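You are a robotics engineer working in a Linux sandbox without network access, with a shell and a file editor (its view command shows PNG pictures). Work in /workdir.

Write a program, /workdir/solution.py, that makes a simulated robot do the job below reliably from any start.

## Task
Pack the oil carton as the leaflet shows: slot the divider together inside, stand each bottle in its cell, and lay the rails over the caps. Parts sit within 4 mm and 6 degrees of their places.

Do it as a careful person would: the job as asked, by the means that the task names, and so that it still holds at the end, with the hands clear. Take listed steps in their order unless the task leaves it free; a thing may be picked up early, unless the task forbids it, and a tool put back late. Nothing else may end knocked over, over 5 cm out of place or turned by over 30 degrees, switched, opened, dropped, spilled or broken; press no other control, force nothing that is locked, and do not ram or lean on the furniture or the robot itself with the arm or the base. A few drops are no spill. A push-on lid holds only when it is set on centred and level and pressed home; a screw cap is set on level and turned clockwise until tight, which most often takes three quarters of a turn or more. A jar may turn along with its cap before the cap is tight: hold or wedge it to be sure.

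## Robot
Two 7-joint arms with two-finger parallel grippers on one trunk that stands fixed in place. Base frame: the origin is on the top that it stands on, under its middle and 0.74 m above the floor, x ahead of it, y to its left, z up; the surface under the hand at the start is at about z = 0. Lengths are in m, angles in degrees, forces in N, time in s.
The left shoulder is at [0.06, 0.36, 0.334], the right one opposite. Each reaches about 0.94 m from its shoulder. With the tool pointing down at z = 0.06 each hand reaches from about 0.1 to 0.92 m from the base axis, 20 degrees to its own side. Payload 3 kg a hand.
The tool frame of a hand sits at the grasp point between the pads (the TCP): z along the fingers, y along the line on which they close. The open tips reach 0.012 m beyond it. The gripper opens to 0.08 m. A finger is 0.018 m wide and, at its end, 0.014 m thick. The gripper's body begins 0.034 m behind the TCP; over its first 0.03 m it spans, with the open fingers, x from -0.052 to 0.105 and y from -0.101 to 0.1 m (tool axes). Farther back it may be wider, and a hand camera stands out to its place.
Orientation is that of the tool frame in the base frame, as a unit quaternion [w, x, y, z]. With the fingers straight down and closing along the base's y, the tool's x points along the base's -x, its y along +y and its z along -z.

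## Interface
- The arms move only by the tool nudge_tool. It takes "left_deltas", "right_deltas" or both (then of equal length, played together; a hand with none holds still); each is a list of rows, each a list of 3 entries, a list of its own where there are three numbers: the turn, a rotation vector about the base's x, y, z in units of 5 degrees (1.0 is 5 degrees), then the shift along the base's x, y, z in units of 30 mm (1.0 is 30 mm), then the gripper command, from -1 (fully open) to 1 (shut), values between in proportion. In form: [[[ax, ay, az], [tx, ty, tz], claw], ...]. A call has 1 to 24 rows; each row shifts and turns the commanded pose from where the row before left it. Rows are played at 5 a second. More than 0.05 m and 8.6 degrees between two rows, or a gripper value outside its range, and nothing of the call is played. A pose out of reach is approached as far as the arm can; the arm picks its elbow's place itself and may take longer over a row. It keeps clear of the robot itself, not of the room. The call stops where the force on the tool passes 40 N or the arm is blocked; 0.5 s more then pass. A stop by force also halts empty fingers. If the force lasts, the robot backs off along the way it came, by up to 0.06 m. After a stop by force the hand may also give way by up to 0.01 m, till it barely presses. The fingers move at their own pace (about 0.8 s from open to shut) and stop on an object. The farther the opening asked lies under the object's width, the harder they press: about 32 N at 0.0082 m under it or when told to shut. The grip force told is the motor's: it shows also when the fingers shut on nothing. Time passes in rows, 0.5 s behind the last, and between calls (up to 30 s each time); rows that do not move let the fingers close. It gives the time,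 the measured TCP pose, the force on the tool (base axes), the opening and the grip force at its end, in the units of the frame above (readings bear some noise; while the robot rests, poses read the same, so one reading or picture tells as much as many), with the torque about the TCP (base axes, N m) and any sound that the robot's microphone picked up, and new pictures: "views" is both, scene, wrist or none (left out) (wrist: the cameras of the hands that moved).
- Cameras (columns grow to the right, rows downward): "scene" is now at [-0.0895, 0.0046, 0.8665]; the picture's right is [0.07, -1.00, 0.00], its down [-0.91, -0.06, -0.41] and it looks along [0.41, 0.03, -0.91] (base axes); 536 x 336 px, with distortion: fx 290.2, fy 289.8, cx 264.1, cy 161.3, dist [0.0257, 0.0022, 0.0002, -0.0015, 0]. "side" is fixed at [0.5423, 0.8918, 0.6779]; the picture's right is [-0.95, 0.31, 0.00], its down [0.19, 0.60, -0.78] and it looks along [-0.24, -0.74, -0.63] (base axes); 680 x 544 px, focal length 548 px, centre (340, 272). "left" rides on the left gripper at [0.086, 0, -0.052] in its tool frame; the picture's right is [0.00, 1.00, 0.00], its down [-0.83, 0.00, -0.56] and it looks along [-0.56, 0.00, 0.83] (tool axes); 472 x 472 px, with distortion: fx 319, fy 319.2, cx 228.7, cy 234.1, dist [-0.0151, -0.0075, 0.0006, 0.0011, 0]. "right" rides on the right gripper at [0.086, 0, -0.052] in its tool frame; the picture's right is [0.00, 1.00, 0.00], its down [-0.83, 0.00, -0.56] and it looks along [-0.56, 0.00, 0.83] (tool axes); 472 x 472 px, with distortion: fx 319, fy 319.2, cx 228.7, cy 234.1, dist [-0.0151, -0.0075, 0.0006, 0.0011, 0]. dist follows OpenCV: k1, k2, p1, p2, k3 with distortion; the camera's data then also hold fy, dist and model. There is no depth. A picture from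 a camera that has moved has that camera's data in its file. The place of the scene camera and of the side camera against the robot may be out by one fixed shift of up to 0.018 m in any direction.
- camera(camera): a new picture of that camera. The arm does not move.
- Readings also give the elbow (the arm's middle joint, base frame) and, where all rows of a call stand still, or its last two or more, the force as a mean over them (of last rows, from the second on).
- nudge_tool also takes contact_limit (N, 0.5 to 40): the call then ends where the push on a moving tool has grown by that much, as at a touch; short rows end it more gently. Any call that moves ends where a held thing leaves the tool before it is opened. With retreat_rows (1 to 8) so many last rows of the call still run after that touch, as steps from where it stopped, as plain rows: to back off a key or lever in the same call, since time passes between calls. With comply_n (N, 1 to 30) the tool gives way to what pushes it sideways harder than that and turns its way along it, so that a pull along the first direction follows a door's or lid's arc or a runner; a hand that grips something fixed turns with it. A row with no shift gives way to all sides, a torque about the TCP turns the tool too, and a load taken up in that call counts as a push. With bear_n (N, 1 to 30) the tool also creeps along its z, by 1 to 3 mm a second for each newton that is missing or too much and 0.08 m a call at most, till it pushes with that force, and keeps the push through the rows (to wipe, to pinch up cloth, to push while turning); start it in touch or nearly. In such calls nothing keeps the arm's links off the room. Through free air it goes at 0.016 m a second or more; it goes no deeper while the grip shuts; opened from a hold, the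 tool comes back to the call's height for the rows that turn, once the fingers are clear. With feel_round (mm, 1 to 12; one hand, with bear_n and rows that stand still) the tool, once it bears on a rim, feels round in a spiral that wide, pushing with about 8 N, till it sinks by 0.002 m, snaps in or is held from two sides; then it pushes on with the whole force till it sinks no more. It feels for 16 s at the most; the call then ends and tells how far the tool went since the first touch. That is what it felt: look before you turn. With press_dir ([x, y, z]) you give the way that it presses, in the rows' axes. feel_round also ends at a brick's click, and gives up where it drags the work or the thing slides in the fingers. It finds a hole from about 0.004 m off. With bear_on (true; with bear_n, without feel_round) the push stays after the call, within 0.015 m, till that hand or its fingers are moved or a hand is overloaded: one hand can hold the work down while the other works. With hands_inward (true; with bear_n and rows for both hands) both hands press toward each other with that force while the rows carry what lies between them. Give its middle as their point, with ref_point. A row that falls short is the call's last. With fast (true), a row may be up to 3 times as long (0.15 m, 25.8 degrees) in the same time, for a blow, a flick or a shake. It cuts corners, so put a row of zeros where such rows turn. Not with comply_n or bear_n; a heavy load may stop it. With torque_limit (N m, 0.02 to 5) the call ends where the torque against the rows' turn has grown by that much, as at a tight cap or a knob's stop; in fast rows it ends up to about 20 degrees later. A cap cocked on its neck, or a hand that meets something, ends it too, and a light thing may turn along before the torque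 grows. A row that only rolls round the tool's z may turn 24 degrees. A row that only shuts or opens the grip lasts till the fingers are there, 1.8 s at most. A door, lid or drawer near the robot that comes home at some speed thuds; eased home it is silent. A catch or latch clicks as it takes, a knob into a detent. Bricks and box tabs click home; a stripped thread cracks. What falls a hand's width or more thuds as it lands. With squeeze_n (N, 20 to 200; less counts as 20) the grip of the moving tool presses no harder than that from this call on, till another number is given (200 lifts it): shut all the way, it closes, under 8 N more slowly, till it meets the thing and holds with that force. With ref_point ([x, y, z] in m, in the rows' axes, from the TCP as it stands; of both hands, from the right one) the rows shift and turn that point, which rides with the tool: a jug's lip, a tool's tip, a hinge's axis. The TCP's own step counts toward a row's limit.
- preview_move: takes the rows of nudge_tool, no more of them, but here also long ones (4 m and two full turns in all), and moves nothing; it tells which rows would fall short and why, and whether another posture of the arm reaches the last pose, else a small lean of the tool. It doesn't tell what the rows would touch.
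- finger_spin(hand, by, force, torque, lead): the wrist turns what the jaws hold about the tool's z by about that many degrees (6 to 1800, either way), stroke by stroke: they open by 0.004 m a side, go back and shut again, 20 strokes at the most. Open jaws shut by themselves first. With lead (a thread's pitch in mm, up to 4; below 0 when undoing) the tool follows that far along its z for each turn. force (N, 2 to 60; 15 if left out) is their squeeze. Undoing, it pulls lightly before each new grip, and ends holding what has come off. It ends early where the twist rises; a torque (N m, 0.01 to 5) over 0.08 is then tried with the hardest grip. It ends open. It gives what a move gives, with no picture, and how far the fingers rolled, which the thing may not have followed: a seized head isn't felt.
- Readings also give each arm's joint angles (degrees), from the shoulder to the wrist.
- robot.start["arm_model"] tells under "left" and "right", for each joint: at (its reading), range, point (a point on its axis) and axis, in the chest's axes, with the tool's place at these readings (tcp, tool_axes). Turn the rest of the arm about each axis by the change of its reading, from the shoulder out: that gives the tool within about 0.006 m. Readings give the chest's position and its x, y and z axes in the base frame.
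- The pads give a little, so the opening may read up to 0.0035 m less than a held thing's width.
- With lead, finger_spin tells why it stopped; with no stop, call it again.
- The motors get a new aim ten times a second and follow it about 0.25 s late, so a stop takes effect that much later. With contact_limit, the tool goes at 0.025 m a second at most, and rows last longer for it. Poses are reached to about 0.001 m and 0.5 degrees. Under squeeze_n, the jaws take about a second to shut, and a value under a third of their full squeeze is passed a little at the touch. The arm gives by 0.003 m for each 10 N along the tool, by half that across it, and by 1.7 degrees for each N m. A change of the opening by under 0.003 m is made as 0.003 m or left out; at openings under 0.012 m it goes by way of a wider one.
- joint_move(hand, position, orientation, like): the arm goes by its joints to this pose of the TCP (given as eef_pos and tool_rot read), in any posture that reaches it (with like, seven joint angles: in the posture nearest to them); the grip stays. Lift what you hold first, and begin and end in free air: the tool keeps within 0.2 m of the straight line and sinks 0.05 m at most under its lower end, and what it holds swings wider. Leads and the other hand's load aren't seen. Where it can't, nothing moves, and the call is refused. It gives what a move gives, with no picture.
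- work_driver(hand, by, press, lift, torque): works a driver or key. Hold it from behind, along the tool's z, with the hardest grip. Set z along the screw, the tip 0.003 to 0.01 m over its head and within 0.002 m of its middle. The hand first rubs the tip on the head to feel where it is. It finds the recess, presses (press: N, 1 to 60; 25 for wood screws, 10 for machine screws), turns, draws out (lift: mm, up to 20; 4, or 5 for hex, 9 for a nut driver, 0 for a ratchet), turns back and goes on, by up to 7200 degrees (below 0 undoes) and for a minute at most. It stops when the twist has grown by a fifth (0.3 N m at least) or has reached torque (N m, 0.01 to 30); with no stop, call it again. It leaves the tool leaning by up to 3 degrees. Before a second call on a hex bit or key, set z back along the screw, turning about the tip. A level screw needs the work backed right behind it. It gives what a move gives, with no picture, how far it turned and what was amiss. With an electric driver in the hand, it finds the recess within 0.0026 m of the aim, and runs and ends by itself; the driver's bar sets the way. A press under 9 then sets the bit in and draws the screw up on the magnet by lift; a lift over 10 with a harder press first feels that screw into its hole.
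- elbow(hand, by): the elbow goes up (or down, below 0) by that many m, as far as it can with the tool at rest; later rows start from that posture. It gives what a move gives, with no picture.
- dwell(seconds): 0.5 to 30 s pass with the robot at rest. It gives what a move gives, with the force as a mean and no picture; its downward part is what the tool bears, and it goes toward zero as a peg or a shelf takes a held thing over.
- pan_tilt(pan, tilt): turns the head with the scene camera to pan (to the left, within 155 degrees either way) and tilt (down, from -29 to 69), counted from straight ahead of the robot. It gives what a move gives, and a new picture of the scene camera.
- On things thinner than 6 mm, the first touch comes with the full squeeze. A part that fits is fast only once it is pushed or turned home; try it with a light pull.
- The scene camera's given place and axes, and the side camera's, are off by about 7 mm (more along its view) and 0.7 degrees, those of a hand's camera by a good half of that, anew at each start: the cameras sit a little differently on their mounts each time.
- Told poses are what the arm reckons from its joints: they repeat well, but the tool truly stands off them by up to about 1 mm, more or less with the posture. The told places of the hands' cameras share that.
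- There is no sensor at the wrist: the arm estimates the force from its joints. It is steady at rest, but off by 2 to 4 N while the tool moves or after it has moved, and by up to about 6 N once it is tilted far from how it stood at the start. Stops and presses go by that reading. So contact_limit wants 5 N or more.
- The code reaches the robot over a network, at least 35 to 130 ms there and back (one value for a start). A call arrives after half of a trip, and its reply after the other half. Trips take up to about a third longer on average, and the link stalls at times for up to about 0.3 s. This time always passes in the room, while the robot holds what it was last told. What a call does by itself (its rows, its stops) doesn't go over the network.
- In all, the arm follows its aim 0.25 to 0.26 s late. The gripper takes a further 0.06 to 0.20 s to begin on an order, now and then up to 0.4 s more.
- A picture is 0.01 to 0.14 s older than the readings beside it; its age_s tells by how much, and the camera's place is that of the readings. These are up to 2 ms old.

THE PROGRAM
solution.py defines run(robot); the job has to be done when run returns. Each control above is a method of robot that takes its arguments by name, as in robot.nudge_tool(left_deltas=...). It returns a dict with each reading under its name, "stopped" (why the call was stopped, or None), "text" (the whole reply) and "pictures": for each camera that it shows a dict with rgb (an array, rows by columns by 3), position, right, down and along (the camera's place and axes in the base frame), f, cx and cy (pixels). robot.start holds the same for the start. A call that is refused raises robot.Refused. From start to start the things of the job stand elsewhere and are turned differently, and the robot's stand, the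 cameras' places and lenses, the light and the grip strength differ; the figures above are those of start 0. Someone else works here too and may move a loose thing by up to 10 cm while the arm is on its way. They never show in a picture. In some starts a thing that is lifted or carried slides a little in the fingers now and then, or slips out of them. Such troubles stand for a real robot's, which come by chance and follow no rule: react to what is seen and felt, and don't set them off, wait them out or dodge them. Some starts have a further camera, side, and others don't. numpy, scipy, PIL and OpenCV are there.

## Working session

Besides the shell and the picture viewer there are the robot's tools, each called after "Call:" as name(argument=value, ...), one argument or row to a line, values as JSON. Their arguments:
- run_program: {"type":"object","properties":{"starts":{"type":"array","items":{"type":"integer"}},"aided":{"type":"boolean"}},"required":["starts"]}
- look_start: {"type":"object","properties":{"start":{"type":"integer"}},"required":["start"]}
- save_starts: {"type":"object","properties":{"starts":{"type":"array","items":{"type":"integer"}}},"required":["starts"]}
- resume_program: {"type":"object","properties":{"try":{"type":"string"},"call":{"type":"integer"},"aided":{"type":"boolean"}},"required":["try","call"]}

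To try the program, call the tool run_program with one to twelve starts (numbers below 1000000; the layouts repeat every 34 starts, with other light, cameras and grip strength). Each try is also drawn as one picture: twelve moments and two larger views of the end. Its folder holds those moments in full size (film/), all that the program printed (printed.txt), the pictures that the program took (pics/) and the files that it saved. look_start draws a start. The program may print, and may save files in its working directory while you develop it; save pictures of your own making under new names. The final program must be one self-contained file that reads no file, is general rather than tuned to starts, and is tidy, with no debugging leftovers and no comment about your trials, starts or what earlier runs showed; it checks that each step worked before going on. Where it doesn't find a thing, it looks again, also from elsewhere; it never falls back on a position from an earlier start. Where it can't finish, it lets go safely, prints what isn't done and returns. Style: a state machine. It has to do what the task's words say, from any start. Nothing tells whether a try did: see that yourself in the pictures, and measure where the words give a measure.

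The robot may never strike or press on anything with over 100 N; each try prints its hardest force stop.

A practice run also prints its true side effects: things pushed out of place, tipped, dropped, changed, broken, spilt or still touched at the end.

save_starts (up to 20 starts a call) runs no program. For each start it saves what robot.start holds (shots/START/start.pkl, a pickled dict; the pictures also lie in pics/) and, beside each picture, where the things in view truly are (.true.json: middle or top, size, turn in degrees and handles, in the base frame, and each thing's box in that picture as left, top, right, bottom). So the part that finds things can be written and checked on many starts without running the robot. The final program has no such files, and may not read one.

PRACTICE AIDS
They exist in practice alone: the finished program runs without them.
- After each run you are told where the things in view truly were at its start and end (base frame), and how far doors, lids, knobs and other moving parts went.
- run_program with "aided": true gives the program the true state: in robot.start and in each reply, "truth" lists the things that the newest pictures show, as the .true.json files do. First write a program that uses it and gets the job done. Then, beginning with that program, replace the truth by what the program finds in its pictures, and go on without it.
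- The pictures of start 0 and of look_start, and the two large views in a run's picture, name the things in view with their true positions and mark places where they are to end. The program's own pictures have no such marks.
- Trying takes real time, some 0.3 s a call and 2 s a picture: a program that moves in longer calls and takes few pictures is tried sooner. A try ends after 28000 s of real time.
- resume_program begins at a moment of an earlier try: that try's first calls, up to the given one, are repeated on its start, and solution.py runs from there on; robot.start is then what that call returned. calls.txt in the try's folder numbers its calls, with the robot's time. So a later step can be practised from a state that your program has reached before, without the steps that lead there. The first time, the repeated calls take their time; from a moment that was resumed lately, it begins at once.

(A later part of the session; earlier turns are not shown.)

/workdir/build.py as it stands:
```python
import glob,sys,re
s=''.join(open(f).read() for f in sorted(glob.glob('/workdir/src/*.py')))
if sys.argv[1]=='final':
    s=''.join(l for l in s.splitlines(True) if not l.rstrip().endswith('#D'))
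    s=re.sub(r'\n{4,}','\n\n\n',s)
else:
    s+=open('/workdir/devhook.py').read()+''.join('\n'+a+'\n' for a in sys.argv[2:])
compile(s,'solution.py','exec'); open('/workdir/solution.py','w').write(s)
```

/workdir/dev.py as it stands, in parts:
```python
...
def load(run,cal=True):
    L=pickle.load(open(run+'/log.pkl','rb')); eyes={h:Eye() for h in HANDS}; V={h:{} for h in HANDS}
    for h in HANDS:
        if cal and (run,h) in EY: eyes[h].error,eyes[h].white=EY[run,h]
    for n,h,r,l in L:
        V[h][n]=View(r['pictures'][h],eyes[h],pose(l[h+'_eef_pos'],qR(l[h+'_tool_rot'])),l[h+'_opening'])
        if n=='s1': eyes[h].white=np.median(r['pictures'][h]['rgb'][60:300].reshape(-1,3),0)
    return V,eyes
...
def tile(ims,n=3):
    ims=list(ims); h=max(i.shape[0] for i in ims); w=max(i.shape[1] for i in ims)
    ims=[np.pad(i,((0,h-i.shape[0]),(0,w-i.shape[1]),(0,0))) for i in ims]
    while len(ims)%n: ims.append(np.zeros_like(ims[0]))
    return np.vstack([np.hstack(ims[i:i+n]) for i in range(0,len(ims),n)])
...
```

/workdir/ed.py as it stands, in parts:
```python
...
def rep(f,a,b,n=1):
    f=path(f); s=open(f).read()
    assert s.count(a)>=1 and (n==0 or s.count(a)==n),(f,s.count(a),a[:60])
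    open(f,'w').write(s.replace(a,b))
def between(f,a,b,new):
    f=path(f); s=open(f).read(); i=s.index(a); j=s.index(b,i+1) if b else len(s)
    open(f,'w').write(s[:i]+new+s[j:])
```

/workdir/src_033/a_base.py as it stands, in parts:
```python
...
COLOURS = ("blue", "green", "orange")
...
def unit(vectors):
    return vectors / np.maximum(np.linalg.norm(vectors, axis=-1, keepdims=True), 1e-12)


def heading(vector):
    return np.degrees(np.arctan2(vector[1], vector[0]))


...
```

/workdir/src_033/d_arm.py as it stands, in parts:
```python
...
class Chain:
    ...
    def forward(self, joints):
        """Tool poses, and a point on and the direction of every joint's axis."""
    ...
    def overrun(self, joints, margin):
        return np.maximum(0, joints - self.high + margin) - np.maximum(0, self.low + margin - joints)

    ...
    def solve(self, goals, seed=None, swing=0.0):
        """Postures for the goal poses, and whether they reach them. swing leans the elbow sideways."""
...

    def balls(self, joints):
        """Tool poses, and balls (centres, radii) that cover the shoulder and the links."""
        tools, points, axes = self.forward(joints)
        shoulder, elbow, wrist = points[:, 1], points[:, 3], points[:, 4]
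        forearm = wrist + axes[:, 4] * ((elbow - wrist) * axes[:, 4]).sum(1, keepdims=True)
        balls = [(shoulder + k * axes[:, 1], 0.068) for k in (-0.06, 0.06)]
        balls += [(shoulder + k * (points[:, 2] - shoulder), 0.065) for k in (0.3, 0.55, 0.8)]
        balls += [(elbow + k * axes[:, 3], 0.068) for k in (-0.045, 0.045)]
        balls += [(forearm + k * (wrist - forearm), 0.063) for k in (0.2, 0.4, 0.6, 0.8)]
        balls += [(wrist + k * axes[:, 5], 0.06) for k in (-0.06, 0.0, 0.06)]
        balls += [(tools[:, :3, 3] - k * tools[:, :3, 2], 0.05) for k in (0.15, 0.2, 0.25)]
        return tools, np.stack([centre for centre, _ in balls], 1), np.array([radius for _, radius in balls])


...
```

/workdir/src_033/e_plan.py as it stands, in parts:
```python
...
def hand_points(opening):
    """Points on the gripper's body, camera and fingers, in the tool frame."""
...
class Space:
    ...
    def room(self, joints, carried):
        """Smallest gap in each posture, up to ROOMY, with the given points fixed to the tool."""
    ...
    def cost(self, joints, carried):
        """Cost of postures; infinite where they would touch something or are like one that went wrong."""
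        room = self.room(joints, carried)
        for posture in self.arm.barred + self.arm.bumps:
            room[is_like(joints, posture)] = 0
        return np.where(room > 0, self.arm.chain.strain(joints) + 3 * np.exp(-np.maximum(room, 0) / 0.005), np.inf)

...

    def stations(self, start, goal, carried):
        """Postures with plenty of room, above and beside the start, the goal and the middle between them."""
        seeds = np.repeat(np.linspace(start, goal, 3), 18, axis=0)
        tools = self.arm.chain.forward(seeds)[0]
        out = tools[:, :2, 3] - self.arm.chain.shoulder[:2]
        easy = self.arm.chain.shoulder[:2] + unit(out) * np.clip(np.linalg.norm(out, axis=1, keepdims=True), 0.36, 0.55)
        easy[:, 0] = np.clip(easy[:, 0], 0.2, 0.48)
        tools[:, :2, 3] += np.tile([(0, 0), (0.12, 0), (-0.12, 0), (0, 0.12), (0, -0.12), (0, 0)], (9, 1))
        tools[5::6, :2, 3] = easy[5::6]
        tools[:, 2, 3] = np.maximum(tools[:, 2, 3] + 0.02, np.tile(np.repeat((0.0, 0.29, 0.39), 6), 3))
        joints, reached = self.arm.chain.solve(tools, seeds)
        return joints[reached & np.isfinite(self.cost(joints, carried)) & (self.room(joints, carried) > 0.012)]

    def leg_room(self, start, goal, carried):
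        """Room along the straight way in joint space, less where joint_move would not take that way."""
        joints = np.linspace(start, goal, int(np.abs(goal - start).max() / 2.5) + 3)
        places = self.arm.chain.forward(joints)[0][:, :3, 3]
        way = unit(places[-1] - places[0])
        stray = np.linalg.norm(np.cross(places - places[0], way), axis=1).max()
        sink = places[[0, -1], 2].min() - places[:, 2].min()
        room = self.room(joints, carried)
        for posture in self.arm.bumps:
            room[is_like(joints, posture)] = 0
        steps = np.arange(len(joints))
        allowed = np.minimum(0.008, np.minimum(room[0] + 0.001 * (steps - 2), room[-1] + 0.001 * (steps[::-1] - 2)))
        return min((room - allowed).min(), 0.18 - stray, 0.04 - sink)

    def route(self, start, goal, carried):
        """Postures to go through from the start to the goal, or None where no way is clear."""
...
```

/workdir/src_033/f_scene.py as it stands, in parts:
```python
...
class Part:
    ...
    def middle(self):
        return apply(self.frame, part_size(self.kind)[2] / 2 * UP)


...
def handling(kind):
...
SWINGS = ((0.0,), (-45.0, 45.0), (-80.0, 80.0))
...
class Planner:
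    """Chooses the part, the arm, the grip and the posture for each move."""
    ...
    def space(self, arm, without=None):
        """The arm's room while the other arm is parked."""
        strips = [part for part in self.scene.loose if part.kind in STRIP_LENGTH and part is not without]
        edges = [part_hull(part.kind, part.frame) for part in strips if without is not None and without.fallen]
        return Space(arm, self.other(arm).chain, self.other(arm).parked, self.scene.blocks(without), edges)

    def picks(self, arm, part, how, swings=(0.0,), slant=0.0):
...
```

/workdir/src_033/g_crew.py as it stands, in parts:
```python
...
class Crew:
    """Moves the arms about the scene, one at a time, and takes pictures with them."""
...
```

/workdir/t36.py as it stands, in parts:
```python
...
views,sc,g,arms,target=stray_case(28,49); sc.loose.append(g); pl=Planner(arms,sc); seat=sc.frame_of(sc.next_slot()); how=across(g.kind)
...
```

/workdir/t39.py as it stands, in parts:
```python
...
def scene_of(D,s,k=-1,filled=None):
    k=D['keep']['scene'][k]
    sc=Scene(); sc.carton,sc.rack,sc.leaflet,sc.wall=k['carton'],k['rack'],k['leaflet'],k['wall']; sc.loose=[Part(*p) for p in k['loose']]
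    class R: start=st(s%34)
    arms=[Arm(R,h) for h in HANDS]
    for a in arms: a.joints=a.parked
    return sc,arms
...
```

```bash
cd /workdir && export OMP_NUM_THREADS=1 && cat > p.py <<'EOF'
from ed import *
rep('d_arm.py','''    def balls(self, joints):
''','''    def bend(self, joints, places):
        """Postures near the given ones that have the tool at the places, turned anyhow."""
        for _ in range(12):
            tools, points, axes = self.forward(joints)
            slopes = np.radians(np.cross(axes, tools[:, None, :3, 3] - points))
            step = ((places - tools[:, :3, 3])[:, None] @ np.linalg.pinv(slopes))[:, 0]
            joints = np.clip(joints + np.clip(step, -10, 10), self.low + 5, self.high - 5)
        return joints

    def balls(self, joints):
''')
between('e_plan.py','    def stations(','    def leg_room(','''    def stations(self, start, goal, carried):
        """Postures with plenty of room: above and beside the start, the goal and their middle, and on a high way between them."""
        chain = self.arm.chain

        def handy(places):
            out = places[:, :2] - chain.shoulder[:2]
            places = chain.shoulder[:2] + unit(out) * np.clip(np.linalg.norm(out, axis=1, keepdims=True), 0.36, 0.55)
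            return np.clip(places, (0.2, -1), (0.48, 1))

        seeds = np.repeat(np.linspace(start, goal, 3), 18, axis=0)
        tools = chain.forward(seeds)[0]
        tools[5::6, :2, 3] = handy(tools[5::6, :3, 3])
        tools[:, :2, 3] += np.tile([(0, 0), (0.12, 0), (-0.12, 0), (0, 0.12), (0, -0.12), (0, 0)], (9, 1))
        tools[:, 2, 3] = np.maximum(tools[:, 2, 3] + 0.02, np.tile(np.repeat((0.0, 0.29, 0.39), 6), 3))
        joints, reached = chain.solve(tools, seeds)
        high_way = np.c_[handy(np.linspace(*tools[[0, 36], :3, 3], 7)), np.full(7, 0.41)]
        joints = np.vstack([joints[reached], chain.bend(np.linspace(start, goal, 7), high_way)])
        return joints[np.isfinite(self.cost(joints, carried)) & (self.room(joints, carried) > 0.012)]

''')
EOF
python p.py && cat > t40.py <<'EOF'
from t39 import *
import time
D=pickle.load(open('runs/032_start46/dev.pkl','rb')); sc,arms=scene_of(D,46,0); a=arms[0]; crew=Crew(arms,sc)
for q in ([-52.8,12.8,103.4,155.8,-42.7,-2.4,16.],[-67.8,39.,127.5,148.9,-44.3,30.8,16.9]):
    q=np.array(q); sp=crew.space(a); hand=hand_points(0.08); t=time.time()
    S=sp.stations(q,a.parked,hand); print(len(S)); print(S[-7:].round(), a.chain.forward(S[-7:])[0][:,:3,3])
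    print([round(sp.leg_room(x,y,hand)*1000,1) for x,y in zip([q]+list(S[-7:]),list(S[-7:])+[a.parked])])
    w=sp.route(q,a.parked,hand); print(None if w is None else np.round(w), time.time()-t)
EOF
python t40.py
```

```text
58
[[-69.  34. 114. 158. -53. -24.  16.]
 [-89.  47. 108. 166. -88. -28.  10.]
 [ -3. -53.  63. 146. -28.  72.   2.]
 [-18. -49.  53. 147. -23.  70.  -5.]
 [-32. -43.  31. 147. -18.  68. -12.]
 [-40. -39.   9. 145. -12.  70. -19.]
 [-39. -37. -11. 141.  -7.  76. -26.]] [[ 0.29 -0.06  0.41]
 [ 0.28  0.05  0.41]
 [ 0.33  0.13  0.41]
 [ 0.4   0.25  0.41]
 [ 0.41  0.43  0.41]
 [ 0.35  0.58  0.41]
 [ 0.28  0.65  0.41]]
[np.float64(22.0), np.float64(17.0), np.float64(-242.5), np.float64(17.3), np.float64(22.0), np.float64(22.0), np.float64(22.0), np.float64(22.0)]
None 2.3218443393707275
58
[[-69.  44. 130. 148. -44.  31.  17.]
 [-82.  56. 136. 147. -16.  63.  10.]
 [-43.  -5.  90. 110. -12. 124.   3.]
 [-28. -36.  59. 133. -21.  91.  -5.]
 [-38. -35.  38. 138. -19.  82. -12.]
 [-43. -36.  13. 142. -13.  76. -19.]
 [-39. -37. -11. 141.  -7.  76. -26.]] [[ 0.29 -0.06  0.41]
 [ 0.28  0.05  0.41]
 [ 0.33  0.13  0.41]
 [ 0.4   0.25  0.41]
 [ 0.41  0.43  0.41]
 [ 0.35  0.58  0.41]
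 [ 0.28  0.65  0.41]]
[np.float64(22.0), np.float64(22.0), np.float64(-55.4), np.float64(11.2), np.float64(22.0), np.float64(22.0), np.float64(22.0), np.float64(22.0)]
None 2.2187929153442383
```

```bash
cd /workdir && export OMP_NUM_THREADS=1 && cp src_033/d_arm.py src_033/e_plan.py src/ && cat > p.py <<'EOF'
from ed import *
rep('d_arm.py','''    def balls(self, joints):
''','''    def upright(self, joints):
        """Postures with the upper arm upright, where the first and the third joint can trade turns with the tool at rest."""
        wrists = self.forward(joints)[1][:, 4] - self.shoulder
        return np.array([(-heading(wrist) - third, 0, third, elbow, *hand)
                         for wrist in wrists for third in (joints[0, 2], joints[-1, 2])
                         for elbow in (105, 125) for hand in (joints[0, 4:], joints[-1, 4:])])

    def balls(self, joints):
''')
rep('e_plan.py','''        joints, reached = self.arm.chain.solve(tools, seeds)
        return joints[reached & np.isfinite(self.cost(joints, carried)) & (self.room(joints, carried) > 0.012)]
''','''        joints, reached = self.arm.chain.solve(tools, seeds)
        joints = np.vstack([joints[reached], self.arm.chain.upright(seeds[::18])])
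        usable = np.isfinite(self.cost(joints, carried)) & ~self.arm.chain.overrun(joints, 2).any(1)
        return joints[usable & (self.room(joints, carried) > 0.012)]
''')
EOF
python p.py && cat > t40.py <<'EOF'
from t39 import *
import time
D=pickle.load(open('runs/032_start46/dev.pkl','rb')); sc,arms=scene_of(D,46,0); a=arms[0]; crew=Crew(arms,sc)
for q in ([-52.8,12.8,103.4,155.8,-42.7,-2.4,16.],[-67.8,39.,127.5,148.9,-44.3,30.8,16.9]):
    q=np.array(q); sp=crew.space(a); hand=hand_points(0.08); t=time.time()
    S=sp.stations(q,a.parked,hand); print(len(S)); U=a.chain.upright(np.linspace(q,a.parked,3)); print(np.c_[U.round(), a.chain.forward(U)[0][:,:3,3],[round(sp.leg_room(q,y,hand)*1000,1) for y in U]][:8])
    w=sp.route(q,a.parked,hand); print(None if w is None else np.round(w), time.time()-t)
EOF
python t40.py
```

```text
69
[[-53.     0.   103.   105.   -43.    -2.    16.     0.45  -0.21   0.65  22.  ]
 [-53.     0.   103.   105.    -7.    77.   -26.     0.43  -0.05   0.42  22.  ]
 [-53.     0.   103.   125.   -43.    -2.    16.     0.43  -0.18   0.44  22.  ]
 [-53.     0.   103.   125.    -7.    77.   -26.     0.36   0.03   0.27  22.  ]
 [ 61.     0.   -11.   105.   -43.    -2.    16.     0.45  -0.21   0.65  22.  ]
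 [ 61.     0.   -11.   105.    -7.    77.   -26.     0.43  -0.05   0.42  22.  ]
 [ 61.     0.   -11.   125.   -43.    -2.    16.     0.43  -0.18   0.44  22.  ]
 [ 61.     0.   -11.   125.    -7.    77.   -26.     0.36   0.03   0.27 -17.  ]]
[[-53.   0. 103. 125. -43.  -2.  16.]
 [-14. -20.   1. 136. -27.  56. -25.]
 [-39. -39. -11. 141.  -7.  77. -26.]] 1.6527736186981201
65
[[ -77.      0.    128.    105.    -44.     31.     17.      0.52   -0.15    0.55   22.  ]
 [ -77.      0.    128.    105.     -7.     77.    -26.      0.43   -0.05    0.42   22.  ]
 [ -77.      0.    128.    125.    -44.     31.     17.      0.47   -0.1     0.35   22.  ]
 [ -77.      0.    128.    125.     -7.     77.    -26.      0.36    0.03    0.27   22.  ]
 [  61.      0.    -11.    105.    -44.     31.     17.      0.52   -0.15    0.55 -103.2 ]
 [  61.      0.    -11.    105.     -7.     77.    -26.      0.43   -0.05    0.42 -141.1 ]
 [  61.      0.    -11.    125.    -44.     31.     17.      0.47   -0.1     0.35 -159.6 ]
 [  61.      0.    -11.    125.     -7.     77.    -26.      0.36    0.03    0.27 -108.  ]]
[[-77.   0. 128. 125.  -7.  77. -26.]
 [-39. -39. -11. 141.  -7.  77. -26.]] 1.8516151905059814
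```

```bash
cd /workdir && export OMP_NUM_THREADS=1 && cat > p.py <<'EOF'
from ed import *
rep('e_plan.py','''"""Postures with plenty of room, above and beside the start, the goal and the middle between them."""''','''"""Postures with plenty of room: upright ones, and ones above and beside the start, the goal and their middle."""''')
EOF
python p.py; cat > t41.py <<'EOF'
from t39 import *
import time
rng=np.random.default_rng(1); n=bad=0; worst=0
for f in sorted(glob.glob('runs/022_start*/dev.pkl'))[:8]:
    s=int(f.split('start')[1].split('/')[0]); D=pickle.load(open(f,'rb')); sc,arms=scene_of(D,s,0); crew=Crew(arms,sc); pl=Planner(arms,sc)
    for a in arms:
        P=[]
        for part in [p for p in sc.loose if p.kind in COLOURS][:6]:
            for sw in SWINGS[1:]:
                pk=pl.picks(a,part,handling(part.kind),sw)
                pk=[p for p in pk if p.cost<16]
                if pk: P.append(pk[rng.integers(len(pk))])
        for p in P:
            t=time.time(); sp=crew.space(a); hand=hand_points(0.08)
            w=sp.route(p.joints,a.parked,hand); n+=1; worst=max(worst,time.time()-t)
            if w is None: bad+=1; print(s,a.name,p.joints.round(),round(p.cost,1),a.chain.forward(p.joints)[0][0][:3,3])
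print(n,bad,worst)
EOF
time python t41.py
```

```text
258 left [152.  38. -44. 113. -35.  86. -44.] 7.2 [ 0.04 -0.13  0.2 ]
258 right [-154.  -85.  -77.  168.  -77.  148. -181.] 14.2 [ 0.04 -0.13  0.21]
262 left [  34.   19.   51.  129. -101.   17.   99.] 10.0 [ 0.07 -0.23  0.21]
264 left [-54.  34. 120. 167.  44.  18.  70.] 8.0 [ 0.13 -0.02  0.2 ]
191 4 2.2127394676208496
real	1m11.805s
user	1m10.155s
sys	0m1.150s
```

```bash
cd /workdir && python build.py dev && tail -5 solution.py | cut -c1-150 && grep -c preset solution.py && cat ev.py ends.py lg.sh
```

```text
        if 'preset' in globals(): preset(job)
        job.run()
    except BaseException: say('CRASH', traceback.format_exc()); print('CRASH')
    import resource; say('END cpu', round(time.process_time() - t), 'MB', resource.getrusage(resource.RUSAGE_SELF).ru_maxrss // 1024, 'time', [l[3].ge
    pickle.dump(dict(views=DEV['views'], keep=DEV['keep'], log=spy.log, eyes={a.name: (a.eye.error, a.eye.white) for a in job.arms}), open('dev.pkl', 
1
# compact event list of a run: python ev.py RUN [START...]
import sys,glob,re
for f in sorted(glob.glob('/workdir/runs/%03d_start*/out.txt'%int(sys.argv[1]))):
    s=f.split('start')[1].split('/')[0]
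    if sys.argv[2:] and s not in sys.argv[2:]: continue
    out=[]; kind=''; prev=''
    for l in open(f):
        w=l.split(); tag=w[1] if len(w)>1 else ''; t=' '.join(w[2:]); e=None
        nums=[float(x) for x in re.findall(r'-?\d+\.\d*',t)]
        if t.startswith('plan'): kind=w[3]; e=('aside:'+kind) if not t.endswith('slot') else None
        elif t.startswith('held') and (nums[0]<0.7 or max(map(abs,nums[1:7]))>1.2): e='held:%s%s'%(kind,[nums[0],nums[1],nums[3],nums[5]])
        elif t.startswith('sight') and (nums[0]<0.6 or max(map(abs,nums[1:3]))>4): e='sight:%s%s'%(w[3],nums[:3])
        elif t.startswith('NOTE') and 'stopped' in t: e='stop(%s %s)'%(kind,'touch' if 'as much as was asked' in t else t[5:110])
        elif t.startswith('route') and 'None' in t: e='noroute'
        elif t.startswith(('LOST','BADLY','NO PLAN','REFUSED','CRASH')): e=t[:70]+(' '+kind if 'BADLY' in t else '')
        elif t in ('-- SURVEY','-- PUT_BACK') and tag!='v-1': e=t[3:]
        elif t.startswith('survey') and not any('survey' in o for o in out): e='survey:'+w[-1]
        if e and e!=prev: out.append(tag+':'+e)
        if e: prev=e
    print(s,' '.join(out)[:int(1500 if not sys.argv[2:] else 5000)]); print()
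# python ends.py RUN -> v/a.png : last wrist view of the carton for each start
from dev import *
ims=[]
for f in sorted(glob.glob('runs/%03d_start*/dev.pkl'%int(sys.argv[1]))):
    s=f.split('start')[1].split('/')[0]; V,D=load2(int(sys.argv[1]),s); v=V[len(V)-1]
    c=v.project(np.r_[v.m['carton'][:2],0.09]); x,y=np.clip(np.int32(c),175,472-175)
    im=cv2.resize(bright(v.raw)[max(y-130,0):y+130,x-175:x+175],(300,222),interpolation=cv2.INTER_AREA); cv2.putText(im,s,(3,16),0,0.6,(255,0,0),2); ims.append(im)
save('a',tile(ims,4))
#!/bin/bash
# lg.sh RUN START V0 V1
awk -v a=$3 -v b=$4 '{v=substr($2,2)+0; if(v>=a&&v<=b) print}' runs/$(printf %03d $1)_start$2/out.txt | cut -c1-${5:-200}
```

Call:
run_program(
  starts=[272,273,274,275,276,277,278,279,280,281,282,283],
)

```text
start 272: the program ran to its end; ended at 638 s after 486 calls; force stops 0; side effects: none; picture: runs/033_start272/film.png
truly, at the start (base frame, m): oil carton middle [0.316, 0.0, 0.038], turned -84.0 degrees; short strip middle [0.37, 0.179, 0.039], turned -168.0 degrees; short strip middle [0.363, 0.213, 0.039], turned -168.0 degrees; short strip middle [0.356, 0.247, 0.039], turned -168.0 degrees; long strip middle [0.348, 0.282, 0.039], turned -168.0 degrees; long strip middle [0.341, 0.316, 0.039], turned -168.0 degrees; blue oil bottle middle [0.157, 0.08, 0.048], turned 99.0 degrees; green oil bottle middle [0.348, -0.199, 0.048], turned -86.0 degrees; green oil bottle middle [0.448, -0.122, 0.048], turned -63.0 degrees; blue oil bottle middle [0.471, -0.4, 0.048], turned -91.0 degrees; orange oil bottle middle [0.083, -0.012, 0.048], turned 93.0 degrees; orange oil bottle middle [0.372, -0.464, 0.048], turned 173.0 degrees; orange oil bottle middle [0.334, -0.271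, 0.048], turned -41.0 degrees; orange oil bottle middle [0.522, -0.202, 0.048], turned -155.0 degrees; blue oil bottle middle [0.466, -0.02, 0.048], turned 20.0 degrees; green oil bottle middle [0.168, -0.215, 0.048], turned 112.0 degrees
truly, at the end (base frame, m): oil carton middle [0.313, 0.001, 0.038], turned -84.0 degrees; short strip middle [0.319, -0.048, 0.037], turned -173.0 degrees; short strip middle [0.314, 0.001, 0.037], turned -173.0 degrees; short strip middle [0.309, 0.05, 0.037], turned -174.0 degrees; long strip middle [0.338, 0.003, 0.037], turned 96.0 degrees; long strip middle [0.289, -0.002, 0.037], turned 96.0 degrees; blue oil bottle middle [0.256, 0.069, 0.054], turned 31.0 degrees; green oil bottle middle [0.267, -0.027, 0.054], turned -65.0 degrees; green oil bottle middle [0.364, -0.018, 0.054], turned -41.0 degrees; blue oil bottle middle [0.273, -0.077, 0.054], turned -54.0 degrees; orange oil bottle middle [0.305, 0.073, 0.054], turned 24.0 degrees; orange oil bottle middle [0.314, -0.023, 0.054], turned -121.0 degrees; orange oil bottle middle [0.311, 0.026, 0.054], turned -35.0 degrees; orange oil bottle middle [0.321, -0.072, 0.054], turned -103.0 degrees; blue oil bottle middle [0.354, 0.081, 0.054], turned -49.0 degrees; green oil bottle middle [0.261, 0.02, 0.054], turned 88.0 degrees
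The carton is packed.

start 273: the program ran to its end; ended at 655 s after 500 calls; force stops 0; side effects: none; picture: runs/033_start273/film.png
truly, at the start (base frame, m): oil carton middle [0.176, 0.051, 0.038], turned -74.0 degrees; short strip middle [0.339, 0.24, 0.039], turned -177.0 degrees; short strip middle [0.337, 0.274, 0.039], turned -177.0 degrees; short strip middle [0.335, 0.309, 0.039], turned -177.0 degrees; long strip middle [0.333, 0.344, 0.039], turned -177.0 degrees; long strip middle [0.331, 0.379, 0.039], turned -177.0 degrees; blue oil bottle middle [0.359, -0.15, 0.048], turned -179.0 degrees; green oil bottle middle [0.088, -0.125, 0.048], turned 178.0 degrees; green oil bottle middle [0.454, -0.37, 0.048], turned 146.0 degrees; blue oil bottle middle [0.484, -0.001, 0.048], turned -111.0 degrees; orange oil bottle middle [0.147, -0.208, 0.048], turned -4.0 degrees; orange oil bottle middle [0.331, -0.225, 0.048], turned -142.0 degrees; orange oil bottle middle [0.499, -0.249, 0.048], turned -102.0 degrees; orange oil bottle middle [0.177, -0.304, 0.048], turned -97.0 degrees; blue oil bottle middle [0.362, 0.018, 0.048], turned -43.0 degrees; green oil bottle middle [0.347, 0.145, 0.048], turned -176.0 degrees
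truly, at the end (base frame, m): oil carton middle [0.174, 0.051, 0.038], turned -73.0 degrees; short strip middle [0.161, 0.097, 0.037], turned -164.0 degrees; short strip middle [0.175, 0.051, 0.037], turned -163.0 degrees; short strip middle [0.188, 0.004, 0.037], turned -163.0 degrees; long strip middle [0.198, 0.057, 0.037], turned 107.0 degrees; long strip middle [0.151, 0.043, 0.037], turned 107.0 degrees; blue oil bottle middle [0.148, -0.034, 0.054], turned -178.0 degrees; green oil bottle middle [0.12, 0.06, 0.054], turned 149.0 degrees; green oil bottle middle [0.214, 0.089, 0.054], turned 163.0 degrees; blue oil bottle middle [0.201, 0.137, 0.054], turned -154.0 degrees; orange oil bottle middle [0.167, 0.073, 0.054], turned -32.0 degrees; orange oil bottle middle [0.181, 0.027, 0.054], turned -110.0 degrees; orange oil bottle middle [0.196, -0.019, 0.054], turned -55.0 degrees; orange oil bottle middle [0.154, 0.122, 0.054], turned -111.0 degrees; blue oil bottle middle [0.243, -0.005, 0.054], turned -11.0 degrees; green oil bottle middle [0.134, 0.014, 0.054], turned -174.0 degrees
The carton is packed.

start 274: the program ran to its end; ended at 855 s after 575 calls; force stops 0; side effects: none; picture: runs/033_start274/film.png
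truly, at the start (base frame, m): oil carton middle [0.314, 0.02, 0.038], turned -90.0 degrees; short strip middle [0.417, 0.164, 0.039], turned 179.0 degrees; short strip middle [0.418, 0.199, 0.039], turned 179.0 degrees; short strip middle [0.418, 0.234, 0.039], turned 179.0 degrees; long strip middle [0.419, 0.269, 0.039], turned 179.0 degrees; long strip middle [0.42, 0.304, 0.039], turned 179.0 degrees; blue oil bottle middle [0.128, -0.022, 0.048], turned 34.0 degrees; green oil bottle middle [0.065, -0.226, 0.048], turned -88.0 degrees; green oil bottle middle [0.299, -0.153, 0.048], turned -53.0 degrees; blue oil bottle middle [0.293, -0.275, 0.048], turned -153.0 degrees; orange oil bottle middle [0.399, -0.262, 0.048], turned -2.0 degrees; orange oil bottle middle [0.517, -0.246, 0.048], turned 170.0 degrees; orange oil bottle middle [0.19, -0.128, 0.048], turned -124.0 degrees; orange oil bottle middle [0.41, -0.186, 0.048], turned 135.0 degrees; blue oil bottle middle [0.434, -0.073, 0.048], turned -37.0 degrees; green oil bottle middle [0.344, -0.369, 0.048], turned 15.0 degrees
truly, at the end (base frame, m): oil carton middle [0.312, 0.021, 0.038], turned -90.0 degrees; short strip middle [0.313, -0.027, 0.037], turned -180.0 degrees; short strip middle [0.313, 0.07, 0.037], turned -180.0 degrees; short strip middle [0.313, 0.021, 0.037], turned -180.0 degrees; long strip middle [0.288, 0.021, 0.037], turned 90.0 degrees; long strip middle [0.337, 0.021, 0.037], turned 90.0 degrees; blue oil bottle middle [0.263, 0.094, 0.054], turned 49.0 degrees; green oil bottle middle [0.263, 0.046, 0.054], turned -148.0 degrees; green oil bottle middle [0.361, -0.003, 0.054], turned -8.0 degrees; blue oil bottle middle [0.361, 0.095, 0.054], turned -138.0 degrees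; orange oil bottle middle [0.313, 0.046, 0.054], turned 13.0 degrees; orange oil bottle middle [0.312, -0.003, 0.054], turned -174.0 degrees; orange oil bottle middle [0.313, 0.095, 0.054], turned -124.0 degrees; orange oil bottle middle [0.313, -0.053, 0.054], turned -180.0 degrees; blue oil bottle middle [0.263, -0.052, 0.054], turned -7.0 degrees; green oil bottle middle [0.263, -0.003, 0.054], turned 15.0 degrees
The carton is packed.

start 275: the program ran to its end; ended at 884 s after 587 calls; force stops 0; side effects: none; picture: runs/033_start275/film.png
truly, at the start (base frame, m): oil carton middle [0.37, 0.066, 0.038], turned 2.0 degrees; short strip middle [0.374, 0.185, 0.039], turned -176.0 degrees; short strip middle [0.371, 0.22, 0.039], turned -176.0 degrees; short strip middle [0.369, 0.255, 0.039], turned -176.0 degrees; long strip middle [0.366, 0.29, 0.039], turned -176.0 degrees; long strip middle [0.363, 0.325, 0.039], turned -176.0 degrees; blue oil bottle middle [0.301, -0.234, 0.048], turned 91.0 degrees; green oil bottle middle [0.539, -0.337, 0.048], turned 127.0 degrees; green oil bottle middle [0.065, -0.162, 0.048], turned 48.0 degrees; blue oil bottle middle [0.255, -0.087, 0.048], turned 28.0 degrees; orange oil bottle middle [0.203, -0.4, 0.048], turned 132.0 degrees; orange oil bottle middle [0.081, -0.061, 0.048], turned -81.0 degrees; orange oil bottle middle [0.393, -0.263, 0.048], turned 154.0 degrees; orange oil bottle middle [0.154, -0.229, 0.048], turned -47.0 degrees; blue oil bottle middle [0.477, -0.089, 0.048], turned -125.0 degrees; green oil bottle middle [0.175, -0.065, 0.048], turned -141.0 degrees
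truly, at the end (base frame, m): oil carton middle [0.368, 0.068, 0.038], turned 2.0 degrees; short strip middle [0.417, 0.069, 0.037], turned 92.0 degrees; short strip middle [0.32, 0.066, 0.037], turned 92.0 degrees; short strip middle [0.369, 0.068, 0.037], turned 92.0 degrees; long strip middle [0.369, 0.043, 0.037], turned -178.0 degrees; long strip middle [0.368, 0.092, 0.037], turned -178.0 degrees; blue oil bottle middle [0.445, 0.022, 0.054], turned 63.0 degrees; green oil bottle middle [0.346, 0.019, 0.054], turned 128.0 degrees; green oil bottle middle [0.393, 0.119, 0.054], turned -71.0 degrees; blue oil bottle middle [0.294, 0.116, 0.054], turned -30.0 degrees; orange oil bottle middle [0.441, 0.071, 0.054], turned 149.0 degrees; orange oil bottle middle [0.343, 0.068, 0.054], turned -20.0 degrees; orange oil bottle middle [0.295, 0.066, 0.054], turned 126.0 degrees; orange oil bottle middle [0.392, 0.07, 0.054], turned -30.0 degrees; blue oil bottle middle [0.297, 0.018, 0.054], turned -123.0 degrees; green oil bottle middle [0.394, 0.02, 0.054], turned -140.0 degrees
The carton is packed.

start 276: the program ran to its end; ended at 647 s after 503 calls; force stops 0; side effects: none; picture: runs/033_start276/film.png
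truly, at the start (base frame, m): oil carton middle [0.305, 0.015, 0.038], turned -92.0 degrees; short strip middle [0.369, 0.177, 0.039], turned -177.0 degrees; short strip middle [0.368, 0.212, 0.039], turned -177.0 degrees; short strip middle [0.366, 0.247, 0.039], turned -177.0 degrees; long strip middle [0.364, 0.282, 0.039], turned -177.0 degrees; long strip middle [0.363, 0.317, 0.039], turned -177.0 degrees; blue oil bottle middle [0.185, -0.346, 0.048], turned -6.0 degrees; green oil bottle middle [0.176, 0.104, 0.048], turned 80.0 degrees; green oil bottle middle [0.439, -0.11, 0.048], turned -173.0 degrees; blue oil bottle middle [0.406, -0.178, 0.048], turned -22.0 degrees; orange oil bottle middle [0.349, -0.311, 0.048], turned -153.0 degrees; orange oil bottle middle [0.171, -0.193, 0.048], turned -19.0 degrees; orange oil bottle middle [0.086, -0.198, 0.048], turned -57.0 degrees; orange oil bottle middle [0.502, -0.247, 0.048], turned 105.0 degrees; blue oil bottle middle [0.243, -0.245, 0.048], turned -132.0 degrees; green oil bottle middle [0.5, -0.362, 0.048], turned 171.0 degrees
truly, at the end (base frame, m): oil carton middle [0.302, 0.017, 0.038], turned -91.0 degrees; short strip middle [0.302, -0.033, 0.037], turned 179.0 degrees; short strip middle [0.303, 0.066, 0.037], turned 179.0 degrees; short strip middle [0.302, 0.016, 0.037], turned 179.0 degrees; long strip middle [0.327, 0.016, 0.037], turned 89.0 degrees; long strip middle [0.278, 0.017, 0.037], turned 89.0 degrees; blue oil bottle middle [0.255, 0.09, 0.054], turned -7.0 degrees; green oil bottle middle [0.252, 0.042, 0.054], turned 18.0 degrees; green oil bottle middle [0.35, -0.008, 0.054], turned -144.0 degrees; blue oil bottle middle [0.25, -0.056, 0.054], turned -8.0 degrees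; orange oil bottle middle [0.302, -0.007, 0.054], turned -125.0 degrees; orange oil bottle middle [0.303, 0.04, 0.054], turned -5.0 degrees; orange oil bottle middle [0.304, 0.089, 0.054], turned -32.0 degrees; orange oil bottle middle [0.301, -0.057, 0.054], turned 179.0 degrees; blue oil bottle middle [0.353, 0.088, 0.054], turned -103.0 degrees; green oil bottle middle [0.351, 0.04, 0.054], turned -175.0 degrees
The carton is packed.

start 277: the program ran to its end; ended at 884 s after 613 calls; force stops 0; side effects: none; picture: runs/033_start277/film.png
truly, at the start (base frame, m): oil carton middle [0.302, 0.016, 0.038], turned -93.0 degrees; short strip middle [0.355, 0.177, 0.039], turned 178.0 degrees; short strip middle [0.356, 0.212, 0.039], turned 178.0 degrees; short strip middle [0.357, 0.247, 0.039], turned 178.0 degrees; long strip middle [0.358, 0.282, 0.039], turned 178.0 degrees; long strip middle [0.359, 0.317, 0.039], turned 178.0 degrees; blue oil bottle middle [0.42, -0.157, 0.048], turned -2.0 degrees; green oil bottle middle [0.334, -0.189, 0.048], turned -151.0 degrees; green oil bottle middle [0.498, -0.258, 0.048], turned 18.0 degrees; blue oil bottle middle [0.074, -0.087, 0.048], turned 150.0 degrees; orange oil bottle middle [0.176, -0.041, 0.048], turned -29.0 degrees; orange oil bottle middle [0.135, -0.223, 0.048], turned 32.0 degrees; orange oil bottle middle [0.277, -0.321, 0.048], turned 166.0 degrees; orange oil bottle middle [0.415, -0.282, 0.048], turned -156.0 degrees; blue oil bottle middle [0.624, -0.209, 0.048], turned -16.0 degrees; green oil bottle middle [0.248, -0.22, 0.048], turned -159.0 degrees
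truly, at the end (base frame, m): oil carton middle [0.301, 0.018, 0.038], turned -93.0 degrees; short strip middle [0.303, 0.066, 0.037], turned 177.0 degrees; short strip middle [0.301, 0.017, 0.037], turned 177.0 degrees; short strip middle [0.298, -0.032, 0.037], turned 178.0 degrees; long strip middle [0.325, 0.016, 0.037], turned 87.0 degrees; long strip middle [0.276, 0.018, 0.037], turned 87.0 degrees; blue oil bottle middle [0.346, -0.058, 0.054], turned 10.0 degrees; green oil bottle middle [0.251, -0.004, 0.054], turned -139.0 degrees; green oil bottle middle [0.349, -0.01, 0.054], turned 31.0 degrees; blue oil bottle middle [0.254, 0.093, 0.054], turned 132.0 degrees; orange oil bottle middle [0.3, -0.008, 0.054], turned -46.0 degrees; orange oil bottle middle [0.303, 0.042, 0.054], turned -15.0 degrees; orange oil bottle middle [0.304, 0.091, 0.054], turned 152.0 degrees; orange oil bottle middle [0.297, -0.056, 0.054], turned -84.0 degrees; blue oil bottle middle [0.353, 0.088, 0.054], turned 147.0 degrees; green oil bottle middle [0.35, 0.04, 0.054], turned -147.0 degrees
The carton is packed.

start 278: the program ran to its end; ended at 765 s after 560 calls; force stops 0; side effects: none; picture: runs/033_start278/film.png
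truly, at the start (base frame, m): oil carton middle [0.205, 0.016, 0.038], turned 16.0 degrees; short strip middle [0.402, 0.169, 0.039], turned 178.0 degrees; short strip middle [0.403, 0.204, 0.039], turned 178.0 degrees; short strip middle [0.404, 0.239, 0.039], turned 178.0 degrees; long strip middle [0.406, 0.274, 0.039], turned 178.0 degrees; long strip middle [0.407, 0.309, 0.039], turned 178.0 degrees; blue oil bottle middle [0.473, 0.099, 0.048], turned 146.0 degrees; green oil bottle middle [0.196, -0.411, 0.048], turned -148.0 degrees; green oil bottle middle [0.414, -0.129, 0.048], turned -39.0 degrees; blue oil bottle middle [0.341, -0.136, 0.048], turned -155.0 degrees; orange oil bottle middle [0.155, -0.233, 0.048], turned 56.0 degrees; orange oil bottle middle [0.406, -0.221, 0.048], turned 119.0 degrees; orange oil bottle middle [0.478, 0.016, 0.048], turned 158.0 degrees; orange oil bottle middle [0.321, -0.229, 0.048], turned 135.0 degrees; blue oil bottle middle [0.533, -0.254, 0.048], turned 2.0 degrees; green oil bottle middle [0.357, -0.395, 0.048], turned 37.0 degrees
truly, at the end (base frame, m): oil carton middle [0.203, 0.018, 0.038], turned 17.0 degrees; short strip middle [0.203, 0.018, 0.037], turned 107.0 degrees; short strip middle [0.156, 0.004, 0.037], turned 107.0 degrees; short strip middle [0.25, 0.032, 0.037], turned 107.0 degrees; long strip middle [0.21, -0.005, 0.037], turned -163.0 degrees; long strip middle [0.196, 0.041, 0.037], turned -163.0 degrees; blue oil bottle middle [0.148, -0.05, 0.054], turned -167.0 degrees; green oil bottle middle [0.212, 0.072, 0.054], turned -146.0 degrees; green oil bottle middle [0.166, 0.057, 0.054], turned -27.0 degrees; blue oil bottle middle [0.259, 0.086, 0.054], turned 27.0 degrees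; orange oil bottle middle [0.273, 0.039, 0.054], turned 28.0 degrees; orange oil bottle middle [0.18, 0.01, 0.054], turned 151.0 degrees; orange oil bottle middle [0.133, -0.003, 0.054], turned 160.0 degrees; orange oil bottle middle [0.227, 0.026, 0.054], turned -178.0 degrees; blue oil bottle middle [0.288, -0.007, 0.054], turned 19.0 degrees; green oil bottle middle [0.241, -0.022, 0.054], turned 113.0 degrees
The carton is packed.

start 279: the program ran to its end; ended at 621 s after 480 calls; force stops 0; side effects: none; picture: runs/033_start279/film.png
truly, at the start (base frame, m): oil carton middle [0.341, 0.01, 0.038], turned 2.0 degrees; short strip middle [0.31, 0.182, 0.039], turned 158.0 degrees; short strip middle [0.323, 0.215, 0.039], turned 158.0 degrees; short strip middle [0.336, 0.247, 0.039], turned 158.0 degrees; long strip middle [0.35, 0.279, 0.039], turned 158.0 degrees; long strip middle [0.363, 0.312, 0.039], turned 158.0 degrees; blue oil bottle middle [0.113, -0.122, 0.048], turned -10.0 degrees; green oil bottle middle [0.204, -0.141, 0.048], turned 101.0 degrees; green oil bottle middle [0.364, -0.213, 0.048], turned -136.0 degrees; blue oil bottle middle [0.178, 0.014, 0.048], turned -16.0 degrees; orange oil bottle middle [0.185, -0.264, 0.048], turned -49.0 degrees; orange oil bottle middle [0.291, -0.276, 0.048], turned -109.0 degrees; orange oil bottle middle [0.508, -0.413, 0.048], turned 75.0 degrees; orange oil bottle middle [0.326, -0.124, 0.048], turned 178.0 degrees; blue oil bottle middle [0.391, -0.14, 0.048], turned -146.0 degrees; green oil bottle middle [0.21, -0.342, 0.048], turned 169.0 degrees
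truly, at the end (base frame, m): oil carton middle [0.34, 0.011, 0.038], turned 2.0 degrees; short strip middle [0.34, 0.011, 0.037], turned 92.0 degrees; short strip middle [0.291, 0.009, 0.037], turned 92.0 degrees; short strip middle [0.388, 0.013, 0.037], turned 92.0 degrees; long strip middle [0.339, 0.036, 0.037], turned -178.0 degrees; long strip middle [0.34, -0.013, 0.037], turned -178.0 degrees; blue oil bottle middle [0.412, 0.063, 0.054], turned -68.0 degrees; green oil bottle middle [0.365, -0.037, 0.054], turned 104.0 degrees; green oil bottle middle [0.314, 0.061, 0.054], turned 151.0 degrees; blue oil bottle middle [0.415, -0.035, 0.054], turned 31.0 degrees; orange oil bottle middle [0.414, 0.013, 0.054], turned -77.0 degrees; orange oil bottle middle [0.364, 0.012, 0.054], turned -136.0 degrees; orange oil bottle middle [0.316, 0.01, 0.054], turned 107.0 degrees; orange oil bottle middle [0.266, 0.008, 0.054], turned -121.0 degrees; blue oil bottle middle [0.265, 0.058, 0.054], turned -144.0 degrees; green oil bottle middle [0.363, 0.061, 0.054], turned -24.0 degrees
The carton is packed.

start 280: the program ran to its end; ended at 536 s after 439 calls; force stops 0; side effects: none; picture: runs/033_start280/film.png
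truly, at the start (base frame, m): oil carton middle [0.314, 0.02, 0.038], turned -90.0 degrees; short strip middle [0.297, 0.163, 0.039], turned 180.0 degrees; short strip middle [0.298, 0.198, 0.039], turned 180.0 degrees; short strip middle [0.298, 0.233, 0.039], turned 180.0 degrees; long strip middle [0.298, 0.268, 0.039], turned 180.0 degrees; long strip middle [0.298, 0.303, 0.039], turned 180.0 degrees; blue oil bottle middle [0.44, 0.059, 0.048], turned -42.0 degrees; green oil bottle middle [0.193, 0.002, 0.048], turned 111.0 degrees; green oil bottle middle [0.245, -0.44, 0.048], turned -117.0 degrees; blue oil bottle middle [0.278, -0.229, 0.048], turned 94.0 degrees; orange oil bottle middle [0.15, -0.168, 0.048], turned 169.0 degrees; orange oil bottle middle [0.135, -0.074, 0.048], turned 110.0 degrees; orange oil bottle middle [0.238, -0.15, 0.048], turned -57.0 degrees; orange oil bottle middle [0.556, -0.287, 0.048], turned 49.0 degrees; blue oil bottle middle [0.361, -0.293, 0.048], turned 78.0 degrees; green oil bottle middle [0.34, -0.137, 0.048], turned -157.0 degrees
truly, at the end (base frame, m): oil carton middle [0.314, 0.02, 0.038], turned -90.0 degrees; short strip middle [0.314, 0.068, 0.037], turned -179.0 degrees; short strip middle [0.314, 0.02, 0.037], turned 180.0 degrees; short strip middle [0.314, -0.029, 0.037], turned -180.0 degrees; long strip middle [0.339, 0.02, 0.037], turned 90.0 degrees; long strip middle [0.29, 0.02, 0.037], turned -90.0 degrees; blue oil bottle middle [0.264, -0.053, 0.054], turned 3.0 degrees; green oil bottle middle [0.363, 0.045, 0.054], turned 96.0 degrees; green oil bottle middle [0.265, 0.044, 0.054], turned -102.0 degrees; blue oil bottle middle [0.362, 0.093, 0.054], turned 19.0 degrees; orange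 oil bottle middle [0.313, 0.093, 0.054], turned -176.0 degrees; orange oil bottle middle [0.314, 0.044, 0.054], turned 110.0 degrees; orange oil bottle middle [0.314, -0.004, 0.054], turned -57.0 degrees; orange oil bottle middle [0.313, -0.054, 0.054], turned 108.0 degrees; blue oil bottle middle [0.266, 0.094, 0.054], turned 34.0 degrees; green oil bottle middle [0.265, -0.004, 0.054], turned -157.0 degrees
The carton is packed.

start 281: the program ran to its end; ended at 552 s after 444 calls; force stops 0; side effects: none; picture: runs/033_start281/film.png
truly, at the start (base frame, m): oil carton middle [0.314, 0.02, 0.038], turned -90.0 degrees; short strip middle [0.329, 0.17, 0.039], turned -173.0 degrees; short strip middle [0.325, 0.204, 0.039], turned -173.0 degrees; short strip middle [0.32, 0.239, 0.039], turned -173.0 degrees; long strip middle [0.316, 0.274, 0.039], turned -173.0 degrees; long strip middle [0.312, 0.309, 0.039], turned -173.0 degrees; blue oil bottle middle [0.1, -0.177, 0.048], turned -41.0 degrees; green oil bottle middle [0.101, -0.042, 0.048], turned 74.0 degrees; green oil bottle middle [0.265, -0.168, 0.048], turned -175.0 degrees; blue oil bottle middle [0.432, -0.215, 0.048], turned 1.0 degrees; orange oil bottle middle [0.218, -0.329, 0.048], turned -105.0 degrees; orange oil bottle middle [0.311, -0.458, 0.048], turned -176.0 degrees; orange oil bottle middle [0.484, -0.135, 0.048], turned -98.0 degrees; orange oil bottle middle [0.414, -0.405, 0.048], turned 112.0 degrees; blue oil bottle middle [0.509, -0.21, 0.048], turned 45.0 degrees; green oil bottle middle [0.207, -0.233, 0.048], turned -17.0 degrees
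truly, at the end (base frame, m): oil carton middle [0.312, 0.02, 0.038], turned -90.0 degrees; short strip middle [0.312, 0.02, 0.037], turned -179.0 degrees; short strip middle [0.312, -0.029, 0.037], turned -179.0 degrees; short strip middle [0.312, 0.068, 0.037], turned -179.0 degrees; long strip middle [0.336, 0.02, 0.037], turned -90.0 degrees; long strip middle [0.287, 0.019, 0.037], turned -90.0 degrees; blue oil bottle middle [0.263, 0.092, 0.054], turned -56.0 degrees; green oil bottle middle [0.36, 0.045, 0.054], turned 119.0 degrees; green oil bottle middle [0.262, -0.005, 0.054], turned -144.0 degrees; blue oil bottle middle [0.263, -0.052, 0.054], turned 1.0 degrees; orange oil bottle middle [0.311, 0.095, 0.054], turned -30.0 degrees; orange oil bottle middle [0.311, 0.045, 0.054], turned -161.0 degrees; orange oil bottle middle [0.312, -0.053, 0.054], turned -52.0 degrees; orange oil bottle middle [0.312, -0.004, 0.054], turned 142.0 degrees; blue oil bottle middle [0.361, -0.053, 0.054], turned 60.0 degrees; green oil bottle middle [0.263, 0.045, 0.054], turned -32.0 degrees
The carton is packed.

start 282: the program ran to its end; ended at 609 s after 479 calls; force stops 0; side effects: none; picture: runs/033_start282/film.png
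truly, at the start (base frame, m): oil carton middle [0.305, 0.028, 0.038], turned -90.0 degrees; short strip middle [0.38, 0.188, 0.039], turned -174.0 degrees; short strip middle [0.376, 0.223, 0.039], turned -174.0 degrees; short strip middle [0.373, 0.258, 0.039], turned -174.0 degrees; long strip middle [0.37, 0.292, 0.039], turned -174.0 degrees; long strip middle [0.366, 0.327, 0.039], turned -174.0 degrees; blue oil bottle middle [0.171, -0.133, 0.048], turned 15.0 degrees; green oil bottle middle [0.303, -0.144, 0.048], turned -23.0 degrees; green oil bottle middle [0.478, 0.062, 0.048], turned -12.0 degrees; blue oil bottle middle [0.176, -0.052, 0.048], turned -107.0 degrees; orange oil bottle middle [0.282, -0.29, 0.048], turned -72.0 degrees; orange oil bottle middle [0.16, -0.215, 0.048], turned 120.0 degrees; orange oil bottle middle [0.505, -0.239, 0.048], turned -169.0 degrees; orange oil bottle middle [0.388, -0.158, 0.048], turned 59.0 degrees; blue oil bottle middle [0.602, -0.302, 0.048], turned 160.0 degrees; green oil bottle middle [0.441, -0.03, 0.048], turned 177.0 degrees
truly, at the end (base frame, m): oil carton middle [0.303, 0.029, 0.038], turned -90.0 degrees; short strip middle [0.304, -0.021, 0.037], turned -179.0 degrees; short strip middle [0.304, 0.078, 0.037], turned -180.0 degrees; short strip middle [0.303, 0.028, 0.037], turned -180.0 degrees; long strip middle [0.328, 0.029, 0.037], turned 90.0 degrees; long strip middle [0.279, 0.029, 0.037], turned 90.0 degrees; blue oil bottle middle [0.254, 0.102, 0.054], turned 46.0 degrees; green oil bottle middle [0.254, 0.054, 0.054], turned -37.0 degrees; green oil bottle middle [0.352, 0.004, 0.054], turned -9.0 degrees; blue oil bottle middle [0.351, 0.103, 0.054], turned -62.0 degrees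; orange oil bottle middle [0.303, 0.054, 0.054], turned -102.0 degrees; orange oil bottle middle [0.304, 0.101, 0.054], turned 165.0 degrees; orange oil bottle middle [0.304, -0.045, 0.054], turned -93.0 degrees; orange oil bottle middle [0.303, 0.005, 0.054], turned 59.0 degrees; blue oil bottle middle [0.353, -0.044, 0.054], turned -156.0 degrees; green oil bottle middle [0.254, 0.004, 0.054], turned -167.0 degrees
The carton is packed.

start 283: the program ran to its end; ended at 756 s after 511 calls; force stops 0; side effects: none; picture: runs/033_start283/film.png
truly, at the start (base frame, m): oil carton middle [0.156, 0.158, 0.038], turned 177.0 degrees; short strip middle [0.334, 0.323, 0.039], turned -171.0 degrees; short strip middle [0.329, 0.357, 0.039], turned -171.0 degrees; short strip middle [0.323, 0.392, 0.039], turned -171.0 degrees; long strip middle [0.318, 0.426, 0.039], turned -171.0 degrees; long strip middle [0.313, 0.461, 0.039], turned -171.0 degrees; blue oil bottle middle [0.482, -0.134, 0.048], turned 10.0 degrees; green oil bottle middle [0.377, -0.022, 0.048], turned 7.0 degrees; green oil bottle middle [0.371, -0.14, 0.048], turned -103.0 degrees; blue oil bottle middle [0.379, 0.091, 0.048], turned -131.0 degrees; orange oil bottle middle [0.302, -0.052, 0.048], turned 27.0 degrees; orange oil bottle middle [0.305, 0.022, 0.048], turned 50.0 degrees; orange oil bottle middle [0.028, -0.092, 0.048], turned 11.0 degrees; orange oil bottle middle [0.314, -0.269, 0.048], turned -64.0 degrees; blue oil bottle middle [0.348, 0.257, 0.048], turned -175.0 degrees; green oil bottle middle [0.089, 0.016, 0.048], turned 98.0 degrees
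truly, at the end (base frame, m): oil carton middle [0.154, 0.16, 0.038], turned 177.0 degrees; short strip middle [0.104, 0.163, 0.037], turned 87.0 degrees; short strip middle [0.203, 0.158, 0.037], turned -93.0 degrees; short strip middle [0.154, 0.16, 0.037], turned 88.0 degrees; long strip middle [0.153, 0.136, 0.037], turned 177.0 degrees; long strip middle [0.155, 0.185, 0.037], turned 178.0 degrees; blue oil bottle middle [0.226, 0.108, 0.054], turned 37.0 degrees; green oil bottle middle [0.127, 0.111, 0.054], turned 49.0 degrees; green oil bottle middle [0.176, 0.111, 0.054], turned -46.0 degrees; blue oil bottle middle [0.23, 0.206, 0.054], turned -134.0 degrees; orange oil bottle middle [0.179, 0.159, 0.054], turned 25.0 degrees; orange oil bottle middle [0.08, 0.163, 0.054], turned -27.0 degrees; orange oil bottle middle [0.227, 0.157, 0.054], turned 23.0 degrees; orange oil bottle middle [0.13, 0.161, 0.054], turned -82.0 degrees; blue oil bottle middle [0.078, 0.115, 0.054], turned 138.0 degrees; green oil bottle middle [0.182, 0.208, 0.054], turned -10.0 degrees
The carton is packed.
```

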